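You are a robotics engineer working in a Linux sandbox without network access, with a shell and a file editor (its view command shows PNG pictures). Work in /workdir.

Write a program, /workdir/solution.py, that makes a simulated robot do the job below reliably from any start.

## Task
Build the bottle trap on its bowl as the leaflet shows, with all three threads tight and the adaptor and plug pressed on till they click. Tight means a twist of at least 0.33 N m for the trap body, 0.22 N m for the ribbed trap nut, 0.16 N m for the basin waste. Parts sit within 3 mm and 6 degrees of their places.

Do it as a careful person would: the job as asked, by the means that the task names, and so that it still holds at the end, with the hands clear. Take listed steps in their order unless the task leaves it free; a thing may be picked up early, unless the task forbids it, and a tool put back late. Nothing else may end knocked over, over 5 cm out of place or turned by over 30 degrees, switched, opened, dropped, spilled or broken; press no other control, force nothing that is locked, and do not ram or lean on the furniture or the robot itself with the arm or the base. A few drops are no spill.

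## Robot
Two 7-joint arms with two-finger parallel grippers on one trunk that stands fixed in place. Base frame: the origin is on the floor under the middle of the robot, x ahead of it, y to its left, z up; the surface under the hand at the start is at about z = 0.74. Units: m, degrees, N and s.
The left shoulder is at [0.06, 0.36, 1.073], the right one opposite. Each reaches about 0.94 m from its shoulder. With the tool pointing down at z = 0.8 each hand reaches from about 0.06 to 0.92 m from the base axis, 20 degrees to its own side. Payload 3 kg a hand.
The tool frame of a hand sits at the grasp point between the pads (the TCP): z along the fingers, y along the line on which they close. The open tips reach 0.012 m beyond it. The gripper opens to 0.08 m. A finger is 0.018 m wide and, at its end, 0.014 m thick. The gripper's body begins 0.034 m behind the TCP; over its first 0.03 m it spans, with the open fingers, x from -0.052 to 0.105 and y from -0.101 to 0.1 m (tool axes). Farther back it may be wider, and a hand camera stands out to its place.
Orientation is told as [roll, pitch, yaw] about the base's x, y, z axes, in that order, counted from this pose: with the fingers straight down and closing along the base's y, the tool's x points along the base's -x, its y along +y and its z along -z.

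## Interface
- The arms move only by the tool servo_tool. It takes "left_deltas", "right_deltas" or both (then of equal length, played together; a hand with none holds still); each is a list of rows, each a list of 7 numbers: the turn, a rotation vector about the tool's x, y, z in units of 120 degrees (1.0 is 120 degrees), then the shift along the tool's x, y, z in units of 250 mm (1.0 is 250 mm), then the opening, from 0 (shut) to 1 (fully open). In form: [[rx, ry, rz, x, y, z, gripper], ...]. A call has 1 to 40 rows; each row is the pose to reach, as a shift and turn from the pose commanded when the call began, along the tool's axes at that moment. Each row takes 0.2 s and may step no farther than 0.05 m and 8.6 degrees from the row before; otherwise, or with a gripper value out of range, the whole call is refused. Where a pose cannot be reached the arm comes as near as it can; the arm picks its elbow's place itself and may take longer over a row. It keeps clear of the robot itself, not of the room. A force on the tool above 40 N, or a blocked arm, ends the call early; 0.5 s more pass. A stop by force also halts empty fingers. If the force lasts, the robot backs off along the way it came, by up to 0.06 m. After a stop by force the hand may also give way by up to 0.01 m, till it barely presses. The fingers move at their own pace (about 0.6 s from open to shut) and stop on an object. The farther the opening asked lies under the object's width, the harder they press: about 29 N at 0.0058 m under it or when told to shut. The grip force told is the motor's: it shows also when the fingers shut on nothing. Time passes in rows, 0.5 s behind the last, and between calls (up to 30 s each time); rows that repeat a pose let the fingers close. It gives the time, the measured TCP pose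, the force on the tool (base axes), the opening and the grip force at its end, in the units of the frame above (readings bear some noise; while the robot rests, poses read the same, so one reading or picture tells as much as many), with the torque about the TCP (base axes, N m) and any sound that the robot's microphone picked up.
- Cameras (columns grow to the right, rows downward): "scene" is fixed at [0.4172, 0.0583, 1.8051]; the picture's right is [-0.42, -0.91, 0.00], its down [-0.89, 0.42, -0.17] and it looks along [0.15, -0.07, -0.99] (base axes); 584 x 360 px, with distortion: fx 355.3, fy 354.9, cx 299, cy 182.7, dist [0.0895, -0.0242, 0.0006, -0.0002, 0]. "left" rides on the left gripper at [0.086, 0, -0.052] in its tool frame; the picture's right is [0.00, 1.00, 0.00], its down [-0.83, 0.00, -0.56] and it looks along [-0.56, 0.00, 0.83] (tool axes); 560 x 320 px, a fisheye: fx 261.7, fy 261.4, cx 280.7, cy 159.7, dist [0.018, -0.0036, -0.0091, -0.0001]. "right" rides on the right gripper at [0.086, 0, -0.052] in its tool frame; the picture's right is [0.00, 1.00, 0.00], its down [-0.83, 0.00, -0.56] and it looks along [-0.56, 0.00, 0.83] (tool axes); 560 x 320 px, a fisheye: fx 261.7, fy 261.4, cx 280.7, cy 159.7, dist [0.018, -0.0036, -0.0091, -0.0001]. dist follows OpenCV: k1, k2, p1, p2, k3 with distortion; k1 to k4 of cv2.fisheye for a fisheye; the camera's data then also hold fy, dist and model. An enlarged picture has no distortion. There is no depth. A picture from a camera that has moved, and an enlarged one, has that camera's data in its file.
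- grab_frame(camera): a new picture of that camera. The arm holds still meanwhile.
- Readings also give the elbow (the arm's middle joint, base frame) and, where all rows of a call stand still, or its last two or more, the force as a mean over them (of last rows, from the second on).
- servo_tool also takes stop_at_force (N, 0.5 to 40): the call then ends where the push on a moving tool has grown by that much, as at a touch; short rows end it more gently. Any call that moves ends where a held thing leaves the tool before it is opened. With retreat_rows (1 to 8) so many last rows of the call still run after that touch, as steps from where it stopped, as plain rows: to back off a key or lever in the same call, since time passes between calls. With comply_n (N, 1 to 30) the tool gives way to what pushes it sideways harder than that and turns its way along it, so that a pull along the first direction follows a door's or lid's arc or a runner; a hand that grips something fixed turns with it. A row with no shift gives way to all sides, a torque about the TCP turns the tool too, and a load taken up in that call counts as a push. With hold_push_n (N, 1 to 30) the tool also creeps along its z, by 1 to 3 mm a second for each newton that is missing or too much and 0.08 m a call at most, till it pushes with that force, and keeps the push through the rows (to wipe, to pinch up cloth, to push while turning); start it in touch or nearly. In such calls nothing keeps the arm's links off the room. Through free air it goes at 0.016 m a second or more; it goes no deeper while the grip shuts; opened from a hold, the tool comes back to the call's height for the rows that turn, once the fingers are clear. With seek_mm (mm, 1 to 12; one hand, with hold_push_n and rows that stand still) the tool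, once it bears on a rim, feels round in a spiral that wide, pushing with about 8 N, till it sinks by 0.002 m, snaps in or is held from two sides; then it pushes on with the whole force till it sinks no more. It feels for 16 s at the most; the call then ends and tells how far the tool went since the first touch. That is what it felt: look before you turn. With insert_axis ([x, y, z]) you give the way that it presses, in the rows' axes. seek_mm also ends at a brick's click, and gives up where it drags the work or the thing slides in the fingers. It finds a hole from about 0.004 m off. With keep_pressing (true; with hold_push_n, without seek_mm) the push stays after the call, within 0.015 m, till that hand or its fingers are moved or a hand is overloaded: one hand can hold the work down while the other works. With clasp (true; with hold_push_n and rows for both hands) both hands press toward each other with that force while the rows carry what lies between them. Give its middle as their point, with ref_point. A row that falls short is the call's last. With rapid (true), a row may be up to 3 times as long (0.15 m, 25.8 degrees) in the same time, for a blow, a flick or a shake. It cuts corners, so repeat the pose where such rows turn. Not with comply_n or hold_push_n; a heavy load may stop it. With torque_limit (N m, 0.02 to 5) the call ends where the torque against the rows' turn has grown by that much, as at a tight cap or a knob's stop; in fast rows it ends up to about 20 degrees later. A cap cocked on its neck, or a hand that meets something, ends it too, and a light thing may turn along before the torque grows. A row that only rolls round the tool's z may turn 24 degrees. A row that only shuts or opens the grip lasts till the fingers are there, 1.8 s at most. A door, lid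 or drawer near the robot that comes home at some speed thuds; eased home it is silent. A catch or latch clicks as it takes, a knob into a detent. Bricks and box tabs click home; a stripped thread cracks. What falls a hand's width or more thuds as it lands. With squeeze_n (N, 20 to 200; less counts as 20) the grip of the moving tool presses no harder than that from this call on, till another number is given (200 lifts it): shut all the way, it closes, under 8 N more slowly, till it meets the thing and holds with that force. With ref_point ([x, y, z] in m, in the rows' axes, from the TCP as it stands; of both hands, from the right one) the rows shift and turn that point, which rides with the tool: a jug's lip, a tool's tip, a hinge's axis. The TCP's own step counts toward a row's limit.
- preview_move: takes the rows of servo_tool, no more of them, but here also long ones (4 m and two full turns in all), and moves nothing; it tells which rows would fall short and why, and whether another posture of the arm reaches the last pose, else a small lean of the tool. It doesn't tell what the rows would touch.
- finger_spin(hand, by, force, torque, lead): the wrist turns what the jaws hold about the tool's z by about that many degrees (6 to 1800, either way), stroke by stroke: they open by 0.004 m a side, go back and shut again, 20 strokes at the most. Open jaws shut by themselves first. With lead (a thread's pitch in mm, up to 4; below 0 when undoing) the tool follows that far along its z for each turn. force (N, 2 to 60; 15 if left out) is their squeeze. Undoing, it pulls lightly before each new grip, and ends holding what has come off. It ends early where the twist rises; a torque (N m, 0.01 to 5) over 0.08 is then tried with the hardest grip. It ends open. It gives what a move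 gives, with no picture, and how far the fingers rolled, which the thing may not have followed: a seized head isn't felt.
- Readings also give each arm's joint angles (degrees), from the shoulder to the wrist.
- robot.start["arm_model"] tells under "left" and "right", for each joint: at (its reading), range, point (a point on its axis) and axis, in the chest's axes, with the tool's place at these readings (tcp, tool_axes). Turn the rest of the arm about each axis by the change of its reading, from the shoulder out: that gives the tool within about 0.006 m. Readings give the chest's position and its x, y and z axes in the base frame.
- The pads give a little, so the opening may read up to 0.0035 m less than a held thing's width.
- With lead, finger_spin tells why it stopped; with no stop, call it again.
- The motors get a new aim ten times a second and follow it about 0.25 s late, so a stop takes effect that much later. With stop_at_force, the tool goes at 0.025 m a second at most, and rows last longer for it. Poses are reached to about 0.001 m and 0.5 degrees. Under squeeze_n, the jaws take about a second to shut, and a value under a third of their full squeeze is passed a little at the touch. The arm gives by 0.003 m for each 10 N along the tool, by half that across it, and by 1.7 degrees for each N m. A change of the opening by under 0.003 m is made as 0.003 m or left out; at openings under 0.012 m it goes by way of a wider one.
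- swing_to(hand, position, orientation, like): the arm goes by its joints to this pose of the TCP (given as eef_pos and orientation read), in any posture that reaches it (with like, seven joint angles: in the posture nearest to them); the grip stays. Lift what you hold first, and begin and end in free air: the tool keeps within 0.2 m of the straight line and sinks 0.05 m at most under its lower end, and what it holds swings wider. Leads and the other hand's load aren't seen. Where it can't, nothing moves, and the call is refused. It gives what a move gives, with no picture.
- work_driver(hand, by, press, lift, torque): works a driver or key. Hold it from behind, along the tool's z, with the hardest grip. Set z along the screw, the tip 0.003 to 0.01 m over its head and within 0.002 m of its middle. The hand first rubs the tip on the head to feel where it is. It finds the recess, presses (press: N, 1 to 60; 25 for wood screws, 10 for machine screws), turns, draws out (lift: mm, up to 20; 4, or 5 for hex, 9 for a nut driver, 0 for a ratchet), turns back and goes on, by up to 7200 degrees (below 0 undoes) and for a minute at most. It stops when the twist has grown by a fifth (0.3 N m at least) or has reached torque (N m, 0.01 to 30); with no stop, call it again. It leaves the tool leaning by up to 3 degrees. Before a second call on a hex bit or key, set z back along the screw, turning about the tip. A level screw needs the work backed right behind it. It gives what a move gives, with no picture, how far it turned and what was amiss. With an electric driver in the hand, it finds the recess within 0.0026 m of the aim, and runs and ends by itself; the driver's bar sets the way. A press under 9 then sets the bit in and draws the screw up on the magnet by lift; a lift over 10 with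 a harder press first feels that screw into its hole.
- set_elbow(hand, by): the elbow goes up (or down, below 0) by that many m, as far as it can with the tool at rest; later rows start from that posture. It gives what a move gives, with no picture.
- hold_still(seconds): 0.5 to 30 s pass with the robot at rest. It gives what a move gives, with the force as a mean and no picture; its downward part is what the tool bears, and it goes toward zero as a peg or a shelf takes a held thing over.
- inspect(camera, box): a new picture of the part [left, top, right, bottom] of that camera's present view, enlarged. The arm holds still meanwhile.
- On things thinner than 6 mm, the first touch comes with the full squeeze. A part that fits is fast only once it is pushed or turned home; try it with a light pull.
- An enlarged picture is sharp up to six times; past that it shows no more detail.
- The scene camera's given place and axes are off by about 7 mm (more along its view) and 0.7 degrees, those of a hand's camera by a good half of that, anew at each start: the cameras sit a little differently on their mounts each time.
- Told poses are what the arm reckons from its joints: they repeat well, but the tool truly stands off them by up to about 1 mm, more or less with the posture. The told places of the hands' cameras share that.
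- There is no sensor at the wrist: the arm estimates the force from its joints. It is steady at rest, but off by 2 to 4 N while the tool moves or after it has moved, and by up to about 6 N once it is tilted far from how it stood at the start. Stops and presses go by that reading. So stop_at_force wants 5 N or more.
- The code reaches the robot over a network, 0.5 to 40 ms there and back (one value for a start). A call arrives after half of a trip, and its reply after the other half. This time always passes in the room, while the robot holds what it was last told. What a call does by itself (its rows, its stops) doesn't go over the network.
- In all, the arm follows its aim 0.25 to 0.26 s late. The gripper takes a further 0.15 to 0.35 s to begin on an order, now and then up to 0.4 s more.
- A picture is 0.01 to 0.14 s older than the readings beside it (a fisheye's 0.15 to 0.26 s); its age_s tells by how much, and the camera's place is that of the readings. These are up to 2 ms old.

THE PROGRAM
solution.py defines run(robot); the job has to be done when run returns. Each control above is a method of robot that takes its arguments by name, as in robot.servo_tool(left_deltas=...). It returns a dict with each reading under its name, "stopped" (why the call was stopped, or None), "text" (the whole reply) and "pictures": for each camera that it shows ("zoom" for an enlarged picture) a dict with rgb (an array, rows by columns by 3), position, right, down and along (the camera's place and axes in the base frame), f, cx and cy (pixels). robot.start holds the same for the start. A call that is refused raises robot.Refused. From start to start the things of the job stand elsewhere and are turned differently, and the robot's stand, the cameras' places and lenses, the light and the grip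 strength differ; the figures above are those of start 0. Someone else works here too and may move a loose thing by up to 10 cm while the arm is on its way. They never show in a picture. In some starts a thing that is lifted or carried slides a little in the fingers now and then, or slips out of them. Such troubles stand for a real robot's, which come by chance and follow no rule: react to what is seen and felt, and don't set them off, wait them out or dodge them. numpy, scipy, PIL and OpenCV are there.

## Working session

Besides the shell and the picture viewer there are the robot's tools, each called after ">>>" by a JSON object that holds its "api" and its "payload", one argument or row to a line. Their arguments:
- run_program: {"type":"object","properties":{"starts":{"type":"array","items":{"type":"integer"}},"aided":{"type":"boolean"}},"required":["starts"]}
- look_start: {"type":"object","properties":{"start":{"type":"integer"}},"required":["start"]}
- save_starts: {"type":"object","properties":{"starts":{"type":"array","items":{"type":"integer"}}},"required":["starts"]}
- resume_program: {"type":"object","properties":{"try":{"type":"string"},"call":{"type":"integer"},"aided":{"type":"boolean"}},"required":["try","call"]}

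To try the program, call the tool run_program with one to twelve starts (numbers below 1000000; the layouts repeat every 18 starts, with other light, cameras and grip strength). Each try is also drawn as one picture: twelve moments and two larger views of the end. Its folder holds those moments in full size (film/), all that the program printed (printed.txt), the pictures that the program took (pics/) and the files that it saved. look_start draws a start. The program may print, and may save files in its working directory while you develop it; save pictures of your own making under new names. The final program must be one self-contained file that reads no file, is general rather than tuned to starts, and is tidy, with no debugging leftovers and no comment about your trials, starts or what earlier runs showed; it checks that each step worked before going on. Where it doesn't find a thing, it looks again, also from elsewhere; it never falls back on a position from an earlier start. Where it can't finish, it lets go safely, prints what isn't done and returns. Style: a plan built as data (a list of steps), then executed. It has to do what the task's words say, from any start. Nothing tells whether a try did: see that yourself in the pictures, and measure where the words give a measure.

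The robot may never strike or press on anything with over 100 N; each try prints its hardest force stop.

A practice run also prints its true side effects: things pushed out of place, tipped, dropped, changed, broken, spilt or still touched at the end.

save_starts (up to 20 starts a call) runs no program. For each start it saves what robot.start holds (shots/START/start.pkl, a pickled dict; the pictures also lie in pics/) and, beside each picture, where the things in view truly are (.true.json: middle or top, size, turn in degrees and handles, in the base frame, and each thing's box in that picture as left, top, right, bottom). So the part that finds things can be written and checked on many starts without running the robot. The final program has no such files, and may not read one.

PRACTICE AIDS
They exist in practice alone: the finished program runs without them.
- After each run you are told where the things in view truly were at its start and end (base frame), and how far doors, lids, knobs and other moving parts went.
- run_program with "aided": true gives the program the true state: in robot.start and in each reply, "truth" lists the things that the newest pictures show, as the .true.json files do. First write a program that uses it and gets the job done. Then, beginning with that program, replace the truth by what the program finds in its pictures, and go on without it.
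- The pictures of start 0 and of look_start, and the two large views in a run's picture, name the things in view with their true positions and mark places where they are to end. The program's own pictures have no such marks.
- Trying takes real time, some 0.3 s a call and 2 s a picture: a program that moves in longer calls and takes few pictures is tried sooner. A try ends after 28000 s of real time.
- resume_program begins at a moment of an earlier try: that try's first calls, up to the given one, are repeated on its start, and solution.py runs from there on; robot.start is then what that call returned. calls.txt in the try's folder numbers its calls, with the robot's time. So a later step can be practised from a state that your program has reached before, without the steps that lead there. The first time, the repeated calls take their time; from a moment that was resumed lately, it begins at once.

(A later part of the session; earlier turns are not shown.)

```bash
cd /workdir; ls; ls src dev; cat src/a_geometry.py src/b_parts.py
```

```text
base0.py
base1.py
dev
last.sh
m1.py
mont.py
pics
runs
shots
solution.py
src
start0
view
dev:
bundle.pkl
bundle.py
cams.pkl
counter
data.py
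env.py
geo0.pkl
geo0.py
geo1.pkl
geo1.py
geo2.py
kin.py
t1.py
t2.py
t3.py
t4.py
t5.py
t6.py
t7.py
t8.py
t_kin.py

src:
a_geometry.py
b_parts.py
c_vision.py
d_arms.py
from dataclasses import dataclass
from functools import lru_cache
from itertools import islice

import cv2
import numpy as np
from scipy.optimize import least_squares
from scipy.spatial.transform import Rotation

# ---------------------------------------------------------------- poses (4 x 4, metres)

MM = 0.001
UP = np.array([0.0, 0.0, 1.0])


def shift(*offset):
    pose = np.eye(4)
    pose[:3, 3] = offset
    return pose


def turn(axis, degrees):
    pose = np.eye(4)
    pose[:3, :3] = Rotation.from_euler(axis, degrees, degrees=True).as_matrix()
    return pose


def twist(six):
    """The pose made of a shift and a rotation vector."""
    pose = shift(*six[:3])
    pose[:3, :3] = Rotation.from_rotvec(six[3:]).as_matrix()
    return pose


def untwist(pose):
    return np.r_[pose[:3, 3], Rotation.from_matrix(pose[:3, :3]).as_rotvec()]


def inverse(pose):
    return np.linalg.inv(pose)


def apply(pose, points):
    return points @ pose[:3, :3].T + pose[:3, 3]


def moved_to(pose, position):
    pose = pose.copy()
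    pose[:3, 3] = position
    return pose


def raised(pose, height):
    return shift(0, 0, height) @ pose


def aligned(pose, target):
    """The pose moved onto the target's axis and foot with the least turn."""
    swing = Rotation.align_vectors([target[:3, 2]], [pose[:3, 2]])[0].as_rotvec()
    return moved_to(twist([0, 0, 0, *swing]) @ pose, target[:3, 3])


def apart(first, second):
    """The distance and the degrees between two poses."""
    change = untwist(inverse(first) @ second)
    return length(change[:3]), np.degrees(length(change[3:]))


def near(first, second, distance, degrees):
    return all(np.less(apart(first, second), (distance, degrees)))


def between(first, second, share):
    return first @ twist(share * untwist(inverse(first) @ second))


def length(vectors):
    return np.linalg.norm(vectors, axis=-1)


def unit(vectors):
    return vectors / np.maximum(length(vectors), 1e-12)[..., None]


def tilt(pose):
    """Degrees between a pose's z axis and the vertical."""
    return np.degrees(np.arccos(np.clip(pose[2, 2], -1, 1)))


def lattice(*axes):
    return np.stack(np.meshgrid(*axes, indexing="ij"), -1).reshape(-1, len(axes))


def span(start, end, step):
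    """Evenly spread values or points from start to end, no farther apart than step."""
    return np.linspace(start, end, 1 + int(np.ceil(np.linalg.norm(np.subtract(end, start)) / step)))


# ---------------------------------------------------------------- shapes (given in mm)

class Lathe:
    """A solid of revolution, from the corners (radius, height) of its cross-section."""
    GRAIN = 0.1 * MM

    def __init__(self, *section, place=np.eye(4)):
        self.section, self.place = np.array(section) * MM, place
        self.sides = list(zip(self.section, np.roll(self.section, -1, 0)))
        cut = np.zeros((1000, 400), np.uint8)
        cv2.fillPoly(cut, [np.int32(np.round(self.section / self.GRAIN)) + (0, 20)], 1)
        self.core = cv2.erode(cut, np.ones((5, 5))) > 0
        rings = np.vstack([span(a, b, 3 * MM) for a, b in self.sides])
        self.skin = apply(place, np.vstack([self.circle(r, z)[0] for r, z in rings]))
        self.rims = [self.circle(r, z) for r, z in self.section if r > 0]

    @staticmethod
    def circle(radius, height):
        count = 1 + int(2 * np.pi * radius / (2.5 * MM))
        angle = 2 * np.pi * np.arange(count) / count
        cos, sin = np.cos(angle), np.sin(angle)
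        return np.c_[radius * cos, radius * sin, np.full(count, height)], np.c_[-sin, cos, 0 * cos]

    def contains(self, points):
        x, y, z = (apply(inverse(self.place), points) / self.GRAIN).T
        return self.core[np.clip(z + 20.5, 0, 999).astype(int), np.minimum(np.hypot(x, y) + 0.5, 399).astype(int)].T

    def lines(self, eye):
        """Points and directions of the rims and of the outline as seen from eye."""
        x, y, z = apply(inverse(self.place), eye)
        lines = list(self.rims)
        for (r0, z0), (r1, z1) in self.sides:
            if z1 - z0 > 3 * MM:
                cosine = (r0 + (z - z0) * (r1 - r0) / (z1 - z0)) / max(np.hypot(x, y), MM)
                for angle in np.arctan2(y, x) + np.arccos([cosine] if abs(cosine) < 1 else []) * [[1], [-1]]:
                    for cos, sin in zip(np.cos(angle), np.sin(angle)):
                        lines.append(segment([r0 * cos, r0 * sin, z0], [r1 * cos, r1 * sin, z1], 2 * MM))
        points, directions = map(np.vstack, zip(*lines))
        return apply(self.place, points), directions @ self.place[:3, :3].T


class Box:
    """A block between two corners."""

    def __init__(self, low, high, place=np.eye(4), grain=3):
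        self.low, self.high, self.place = np.array(low) * MM, np.array(high) * MM, place
        corners = lattice(*zip(self.low, self.high))
        step = max(3 * MM, length(self.high - self.low) / 60)
        edges = [segment(a, b, step) for a in corners for b in corners if (b > a).sum() == (b != a).sum() == 1]
        self.edges = [np.vstack(part) for part in zip(*edges)]
        points = lattice(*(span(a, b, grain * MM) for a, b in zip(self.low, self.high)))
        self.skin = apply(place, points[((points == self.low) | (points == self.high)).any(1)])

    def contains(self, points):
        points = apply(inverse(self.place), points)
        return ((points > self.low + 0.2 * MM) & (points < self.high - 0.2 * MM)).all(-1)

    def lines(self, eye):
        return apply(self.place, self.edges[0]), self.edges[1] @ self.place[:3, :3].T


def segment(start, end, step):
    points = span(start, end, step)
    return (points[1:] + points[:-1]) / 2, unit(np.diff(points, axis=0))


class Shape:
    """A rigid thing made of solids. Its origin is the middle of its foot."""
    RAY = np.cumsum(np.geomspace(0.4, 4.5, 64)) * MM

    def __init__(self, *solids):
        self.solids = solids
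        self.skin = np.vstack([solid.skin for solid in solids])
        self.height = solids[0].skin[:, 2].max()
        self.middle = UP * self.height / 2
        self.radius = length(self.skin - self.middle).max()
        self.round = len(solids) == 1
        self.sketches = {}

    def resting(self, leaning):
        """Poses on a level surface through the origin: each stable one, and with leaning also slanted ones."""
        radii, heights = self.solids[0].section.T

        def stance(slant):
            return np.max(radii * np.sin(np.radians(slant)) - (heights - self.middle[2]) * np.cos(np.radians(slant)))

        slants = [0, 180] + [a for a in range(1, 180) if stance(a - 1) > stance(a) <= stance(a + 1)] + leaning
        poses = []
        for slant in slants:
            rolls = [0] if self.round or slant in (0, 180) else [-80, 80]
            for bearing in range(0, 360, 360 if self.round and slant in (0, 180) else 15):
                poses += [shift(0, 0, stance(slant)) @ turn("z", bearing) @ turn("y", slant) @ turn("z", roll)
                          @ shift(*-self.middle) for roll in rolls]
        return poses

    def hides(self, points, eye):
        """Which points this shape covers from eye."""
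        rays = unit(eye - points)
        begin = np.maximum(((self.middle - points) * rays).sum(1) - self.radius, 0)
        probes = points[:, None] + rays[:, None] * (begin[:, None] + self.RAY)[..., None]
        return np.any([solid.contains(probes).any(1) for solid in self.solids], axis=0)

    def edges(self, eye):
        points, directions = map(np.vstack, zip(*(solid.lines(eye) for solid in self.solids)))
        seen = ~self.hides(points, eye)
        return points[seen], directions[seen]

    def sketch(self, eye):
        """A thinned set of edges, shared between similar views."""
        x, y, z = eye - self.middle
        bearing = np.degrees(np.arctan2(y, x))
        key = (0 if self.round else 10 * round(bearing / 10), 4 * round(np.degrees(np.arctan2(np.hypot(x, y), z)) / 4),
               2 ** (round(2 * np.log2(length(eye - self.middle))) / 2))
        if key not in self.sketches:
            edges = self.edges(self.middle + (turn("z", key[0]) @ turn("y", key[1]))[:3, 2] * key[2])
            self.sketches[key] = [part[::1 + len(part) // 130] for part in edges]
        return [apply(turn("z", bearing if self.round else 0), part) for part in self.sketches[key]]
# ---------------------------------------------------------------- the kit

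TABLE = 0.74
WHITE = (-0.45, -0.4, 0.04), (2, 0.06, 0.5)
GREY = (-1.4, -0.4, 0.06), (0.25, 0.06, 0.5)
BLACK = (-3, -0.4, -0.1), (-0.4, 0.15, 0.6)
CHROME = (-0.9, -0.4, 0.05), (2, 0.06, 0.6)
BLUE = (-1.5, -1.5, 0.35), (1, -0.15, 2)
RED = (-1.5, 0.25, -0.4), (1, 2, 0.4)


@dataclass(frozen=True)
class Part:
    """tint bounds its lightness, redness and blueness against the board. top and foot are the bands
    (radius, height in mm) that the jaws take from either end; a ring is pinched at the radius wall."""
    title: str
    tint: tuple
    shape: Shape
    top: tuple = None
    foot: tuple = None
    wall: float = None

    def looks_like(self, tint):
        return bool(np.all((self.tint[0] < tint) & (tint < self.tint[1])))


PARTS = {
    "bowl": Part("bowl", WHITE, Shape(Lathe(
        (0, 10), (27, 10), (27, 39.4), (24, 39.4), (24, 51), (21.5, 51), (21.5, 13.5), (0, 13.5)))),
    "cone": Part("cone seal", BLUE, Shape(Lathe((16.4, 0), (19.1, 0), (20, 4.1), (16.4, 4.1))), wall=16.6),
    "slip": Part("slip ring", RED, Shape(Lathe((16.4, 0), (20, 0), (20, 2.6), (16.4, 2.6))), top=(20, 3.5), wall=16.6),
    "adaptor": Part("adaptor", BLACK, Shape(Lathe(
        (16.3, 0), (21, 0), (21, 21.5), (24.4, 21.5), (24.4, 35.1), (20, 35.1), (20, 21.7), (12.9, 21.7), (12.9, 18.1),
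        (16.3, 18.1))), top=(24.4, 28), foot=(21, 6)),
    "seal": Part("bowl seal", BLACK, Shape(Lathe((24.3, 0.2), (28, 0.2), (28, 2.5), (24.3, 2.5))), wall=24.5),
    "pipe": Part("inlet pipe", WHITE, Shape(Lathe((13.9, 0), (16.1, 0), (16.1, 87.1), (13.9, 87.1))), top=(16, 73)),
    "body": Part("trap body", WHITE, Shape(
        Lathe((25.5, 0), (28.4, 0), (28.4, 14.1), (27.6, 14.1), (27.6, 52), (20, 60), (20, 75.9), (17.3, 75.9),
              (17.3, 59.2), (25.5, 51)),
        Lathe((14, 22), (16.6, 22), (16.6, 42), (19.3, 42), (19.3, 56), (15.7, 56), (15.7, 44.3), (14, 44.3),
              place=shift(0, 0, 0.035) @ turn("y", 90))), top=(20, 70), foot=(28.4, 5)),
    "dip": Part("dip tube", GREY, Shape(Lathe(
        (10.6, 0), (13, 0), (13, 32), (23.5, 32), (23.5, 33.8), (16, 33.8), (16, 47.5), (12.5, 47.5), (12.5, 34.4),
        (10.6, 34.4))), top=(16, 44.5), foot=(13, 8)),
    "waste": Part("basin waste", CHROME, Shape(Lathe(
        (17.6, 0), (20.2, 0), (20.2, 45.7), (29.1, 45.7), (29.1, 47.1), (19, 47.1), (17.6, 44.1))),
        top=(29.1, 45), foot=(20.2, 8)),
    "nut": Part("trap nut", WHITE, Shape(Lathe(
        (20.9, 0), (24.4, 0), (24.4, 18.7), (16.3, 18.7), (16.3, 17), (20.9, 17))), top=(24.4, 15), foot=(24.4, 4)),
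    "plug": Part("plug", CHROME, Shape(Lathe(
        (0, 0), (6.3, 0), (6.3, 23.8), (26, 23.8), (26, 30.9), (23.5, 33.5), (0, 33.5))), top=(26, 32), foot=(6.3, 8)),
}

# The board's origin is the foot of its bowl. Each ring is laid out on a peg.
BOARD = Shape(Box((-183, -430, -12), (113, 430, 0)), Box((-183, 423, 0), (113, 430, 9)),
              Box((-183, -430, 0), (113, -423, 9)), Box((-50, 325, 0), (-10, 365, 27)))
PEGS = [Lathe((0, 0), (base, 0), (base, 9), (boss, 9), (boss, 12.4), (0, 12.4), place=shift(x * MM, y * MM, 0))
        for x, y, base, boss in ((-110, 250, 25.8, 22.4), (-110, -150, 17.8, 15), (60, 150, 17.8, 15))]
SOCKET = Lathe((27, 0), (36, 0), (36, 10), (27, 10))
LEAFLET = Shape(Box((0, -210, 0), (1, 210, 305), place=turn("y", 30)))
```

```bash
cd /workdir; cat src/c_vision.py
```

```text
# ---------------------------------------------------------------- seeing

def gradient(layers, blur):
    """Each pixel's slope in whichever layer is the steepest there."""
    layers = cv2.GaussianBlur(layers, (0, 0), blur)
    slopes = np.stack([cv2.Sobel(layers, -1, 1, 0), cv2.Sobel(layers, -1, 0, 1)], -1)
    return np.take_along_axis(slopes, length(slopes).argmax(2)[..., None, None], 2)[:, :, 0]


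class Picture:
    """A hand camera's picture, kept as distances to the nearest edge of each direction."""
    DIRECTIONS = 12

    def __init__(self, data, camera):
        self.camera, self.rgb = camera, data["rgb"]
        self.told = np.eye(4)
        self.told[:3] = np.c_[data["right"], data["down"], data["along"], data["position"]]
        self.focus, self.centre, self.fisheye = float(data["f"]), (float(data["cx"]), float(data["cy"])), data.get("dist")
        self.size = self.rgb.shape[1::-1]
        light = np.sqrt(self.rgb + np.float32(10)) @ np.float32([[0.33, 0.6], [0.33, 0], [0.33, -0.6]])
        fine, broad = (gradient(light, blur * (1 if self.fisheye is None else 0.6)) for blur in (1.2, 3.5))
        floor = max(0.3, 3 * np.percentile(length(fine), 30))
        crisp = length(fine) - length(broad) > floor / 2
        dx, dy = np.moveaxis(np.int16(200 * fine), 2, 0).copy()
        edge = crisp & (cv2.Canny(dx, dy, 200 * floor, 320 * floor, L2gradient=True) > 0)
        direction = np.arctan2(dy, dx) / np.pi * self.DIRECTIONS
        self.distance = np.full((self.DIRECTIONS, *edge.shape), 255, np.uint8)
        for k, layer in enumerate(self.distance):
            alike = edge & (np.abs((direction - k + self.DIRECTIONS / 2) % self.DIRECTIONS - self.DIRECTIONS / 2) < 1.2)
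            layer[1:-1, 1:-1] = np.minimum(4 * cv2.distanceTransform(np.uint8(~alike), cv2.DIST_L2, 3), 255)[1:-1, 1:-1]

    @property
    def pose(self):
        return self.told @ twist(self.camera.error)

    def project(self, points, offsets=None):
        """Columns and rows of these points; with offsets, one set for each."""
        pose = self.pose
        local = np.float32(pose[:3, :3].T @ (np.atleast_2d(points) - pose[:3, 3]).T)
        if offsets is not None:
            local = local[:, None] + np.float32(offsets @ pose[:3, :3]).T[..., None]
        if self.fisheye is None:
            gain = self.focus / np.maximum(local[2], MM)
        else:
            aside = np.hypot(local[0], local[1]) + 1e-9
            angle = np.arctan2(aside, local[2])
            gain = self.focus * angle * np.polyval([*self.fisheye[::-1], 1], angle ** 2) / aside
        return local[0] * gain + self.centre[0], local[1] * gain + self.centre[1]

    def pixels(self, points):
        return np.stack(self.project(points), -1)

    def read(self, layers, u, v, layer=0):
        """The values of a stack of layers at these columns and rows."""
        u, v = (np.clip(x + 0.5, 0, size - 1).astype(np.int32) for x, size in zip((u, v), self.size))
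        return layers.take((layer * self.size[1] + v) * self.size[0] + u)

    def shows(self, points, margin=0.0):
        pixels, margin = self.pixels(points), 2 + margin * self.scale(points)[..., None]
        return ((pixels > margin) & (pixels < np.subtract(self.size, 1) - margin)).all(-1)

    def scale(self, points):
        """Pixels to a metre at these points."""
        return self.focus / length(points - self.pose[:3, 3])

    def normals(self, points, directions):
        """The picture's directions across these edges, and the layers that hold such edges."""
        normals = unit(self.pixels(points + 0.2 * MM * directions) - self.pixels(points))[:, ::-1] * (1, -1)
        angles = np.arctan2(normals[:, 1], normals[:, 0])
        return normals, np.int32(np.round(angles / np.pi * self.DIRECTIONS) % self.DIRECTIONS)

    def likeness(self, shape, pose, offsets, slack):
        """For each offset of the pose, the share of the shape's edges that the picture has too."""
        points, directions = shape.sketch(apply(inverse(pose), self.pose[:3, 3]))
        points, directions = apply(pose, points), directions @ pose[:3, :3].T
        gaps = self.read(self.distance, *self.project(points, offsets), self.normals(points, directions)[1])
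        limit = min(250, int(4 + 4 * slack * self.scale(pose[:3, 3])))
        return 1 - np.minimum(gaps, limit).mean(1) / limit

    def colour(self, points):
        """The usual lightness, redness and blueness at those of the points that are in view."""
        u, v = self.pixels(points)[self.shows(points)].round().astype(int).T
        return np.median(np.log(self.rgb[v, u] + 5.0) @ [[0.33, 1, 0], [0.33, -1, -1], [0.33, 0, 1]], 0)

    def pairs(self, shape, pose, covers, reach):
        """The shape's edge points in view, their normals, and the nearest edge pixel across each."""
        eye = self.pose[:3, 3]
        points, directions = shape.edges(apply(inverse(pose), eye))
        points, directions = apply(pose, points), directions @ pose[:3, :3].T
        seen = self.shows(points)
        for other, place in covers:
            seen[seen] = ~other.hides(apply(inverse(place), points[seen]), apply(inverse(place), eye))
        points, (normals, layers) = points[seen], self.normals(points[seen], directions[seen])
        steps = np.arange(0, 1.5 + reach * self.scale(pose[:3, 3]), 0.5)
        probes = np.round(self.pixels(points)[:, None] + normals[:, None] * np.c_[steps, -steps].reshape(-1, 1))
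        hits = self.read(self.distance, probes[..., 0], probes[..., 1], layers[:, None]) == 0
        return points, normals, probes[np.arange(len(points)), hits.argmax(1)], hits.any(1)


@dataclass
class Camera:
    """How far a hand camera sits from its told place, as a twist in its own axes."""
    error: np.ndarray


def fit(shape, pose, pictures, doubt, covers=(), reaches=(2.5, 1.6, 1.0, 0.7)):
    """Move the shape till its edges lie on those of the pictures; gives the share that does, and the pose.

    doubt tells how far the pose may be off along and about the base's axes (mm, degrees)."""
    stiffness = np.multiply(doubt, [MM] * 3 + [np.pi / 180] * 3) ** -2.0
    change, share = np.zeros(6), 0.0
    for reach in np.multiply(reaches, MM):
        middle = apply(pose, shape.middle)
        slopes, misses, count = [], [], 0
        for picture in pictures:
            points, normals, targets, matched = picture.pairs(shape, pose, covers, reach)
            count += len(points)
            points, normals, targets = points[matched], normals[matched], targets[matched]
            pixels, scale = picture.pixels(points), picture.scale(middle)
            pull = np.stack([((picture.pixels(points + 0.2 * MM * axis) - pixels) * normals).sum(1)
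                             for axis in np.eye(3)], 1) / (0.2 * MM * scale)
            slopes.append(np.c_[pull, np.cross(points - middle, pull)])
            misses.append(((targets - pixels) * normals).sum(1) / scale)
        slopes, misses = np.vstack(slopes), np.concatenate(misses)
        if len(misses) < 20:
            return 0.0, pose
        step = np.zeros(6)
        for _ in range(5):
            weights = (1 + ((misses - slopes @ step) / (0.6 * reach)) ** 2) ** -2 / MM ** 2
            step = np.linalg.solve(slopes.T * weights @ slopes + np.diag(stiffness),
                                   slopes.T @ (weights * misses) - stiffness * change)
        change += step
        pose = shift(*middle) @ twist(step) @ shift(*-middle) @ pose
        share = (np.abs(misses - slopes @ step) < 0.7 * reach).sum() / count
    return share, pose


def slide(shape, poses, picture, reach, step):
    """Each pose slid level, by up to reach, to where it best matches the picture, with that match."""
    level = lattice(*[span(-reach, reach, step)] * 2, [0])
    scores = [picture.likeness(shape, pose, level, step) for pose in poses]
    return [(score.max(), shift(*level[score.argmax()]) @ pose, picture) for score, pose in zip(scores, poses)]


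def sound(shape, pose, picture, pictures, depth, step):
    """The pose moved along one picture's line of sight to where it best matches all of them."""
    sight = unit(apply(pose, shape.middle) - picture.pose[:3, 3])
    near = lattice(*[[-step / 2, 0, step / 2]] * 2, [0])
    offsets = (span(-depth, depth, step)[:, None, None] * sight + near).reshape(-1, 3)
    scores = sum(other.likeness(shape, pose, offsets, step) for other in pictures)
    return shift(*offsets[scores.argmax()]) @ pose


def best_of(matches, count):
    return sorted(matches, key=lambda match: -match[0])[:count]


def match(shape, guesses, picture, covers, reach, depth, doubt):
    """The share and pose of the shape's best match near these guesses in one close picture."""
    starts = best_of(slide(shape, guesses, picture, reach, 1.5 * MM), 3)
    return best_of([fit(shape, sound(shape, pose, picture, [picture], depth, MM), [picture], doubt, covers)
                    for _, pose, _ in starts], 1)[0]


def hunt(part, stances, pictures, places, wood, taken):
    """The share and pose of a part's best match round these places, away from those that are taken."""
    shape, starts, found = part.shape, [], []
    for place in places:
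        views = [picture for picture in pictures if picture.shows(place, 0.02)]
        for picture in sorted(views, key=lambda view: -view.scale(place) * (1 + view.shows(place, 0.07)))[:2]:
            starts += best_of(slide(shape, [shift(*place) @ stance for stance in stances], picture, 0.045, 3 * MM), 4)
    starts = [start for start in starts if not taken(apply(start[1], shape.middle))]
    for _, pose, picture in best_of(starts, 6 if len(stances) == 1 else 14):
        views = [view for view in pictures if view is picture or view.shows(apply(pose, shape.middle), 0.025)]
        pose = fit(shape, sound(shape, pose, picture, views, 20 * MM, 2 * MM), views, (8, 8, 8, 10, 10, 10),
                   reaches=(4, 3, 2, 1.5))[1]
        shares = [0.0]
        for view in views:
            share, seen = fit(shape, pose, [view], (1, 1, 0.3, 1, 1, 1), reaches=(2, 1.2, 1.0))
            if share > 0.3 and view.shows(wood).any() and part.looks_like(view.colour(apply(seen, shape.skin)) - view.colour(wood)):
                shares.append(share)
        shares.sort(reverse=True)
        found.append((np.mean(shares[:2]) if len(views) > 1 else 0.8 * shares[0], pose))
    return best_of(found + [(0.0, None)], 1)[0]


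def find_board(pictures):
    """The share and pose of the board's best match in wide pictures."""
    guesses = [shift(0.63, 0, TABLE + 0.012) @ turn("z", bearing) for bearing in range(-12, 13, 3)]
    starts = [start for picture in pictures for start in best_of(slide(BOARD, guesses, picture, 0.25, 7 * MM), 2)]
    share, pose = best_of([fit(BOARD, pose, pictures, (20, 20, 0.1, 0.01, 0.01, 3), reaches=(10, 7, 5, 4))
                           for _, pose, _ in starts], 1)[0]
    return share, aligned(pose, shift(*pose[:2, 3], TABLE + 0.012))


def find_leaflet(pictures, board):
    """The leaflet's pose behind the board: where its sheet is the palest against what lies round it."""
    sheet = apply(LEAFLET.solids[0].place, lattice([0], span(-0.2, 0.2, 0.04), span(0.005, 0.15, 0.03)))
    sheet = sheet[(sheet[:, 2] < 0.01) | (np.abs(sheet[:, 1]) > 0.19)]
    around = sheet + np.where(sheet[:, 2:] < 0.01, [-0.015, 0, 0], np.sign(sheet) * [0, 0.02, 0])
    offsets = lattice(span(0.11, 0.3, 0.005), span(-0.3, 0.3, 0.005), [-0.012])
    matches = []
    for bearing in range(-9, 10, 3):
        pose = board @ turn("z", bearing)
        score = sum(sign * picture.read(np.log(picture.rgb[..., 2] + 20.0), *picture.project(apply(pose, points), offsets)).mean(1)
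                    for picture in pictures for sign, points in ((1, sheet), (-1, around)))
        matches.append((score.max() / len(pictures), shift(*offsets[score.argmax()]) @ pose))
    return best_of(matches, 1)[0]


def calibrate(camera, sightings, height):
    """Find a camera's mount from where one fixed point seemed to be in its pictures; gives that point."""
    local = [apply(inverse(picture.pose), point) for picture, point in sightings]

    def misses(unknown):
        error, point = unknown[:6], unknown[6:]
        gaps = [apply(inverse(picture.told @ twist(error)), point) - seen
                for (picture, _), seen in zip(sightings, local)]
        return np.r_[np.ravel(gaps / (np.array([0.3, 0.3, 1.0]) * MM)), (point[2] - height) / MM,
                     error / [6 * MM, 6 * MM, 15 * MM, 0.015, 0.015, 0.015]]

    solution = least_squares(misses, np.r_[camera.error, sightings[0][1]], loss="soft_l1", x_scale=MM).x
    camera.error = solution[:6]
    return solution[6:]
```

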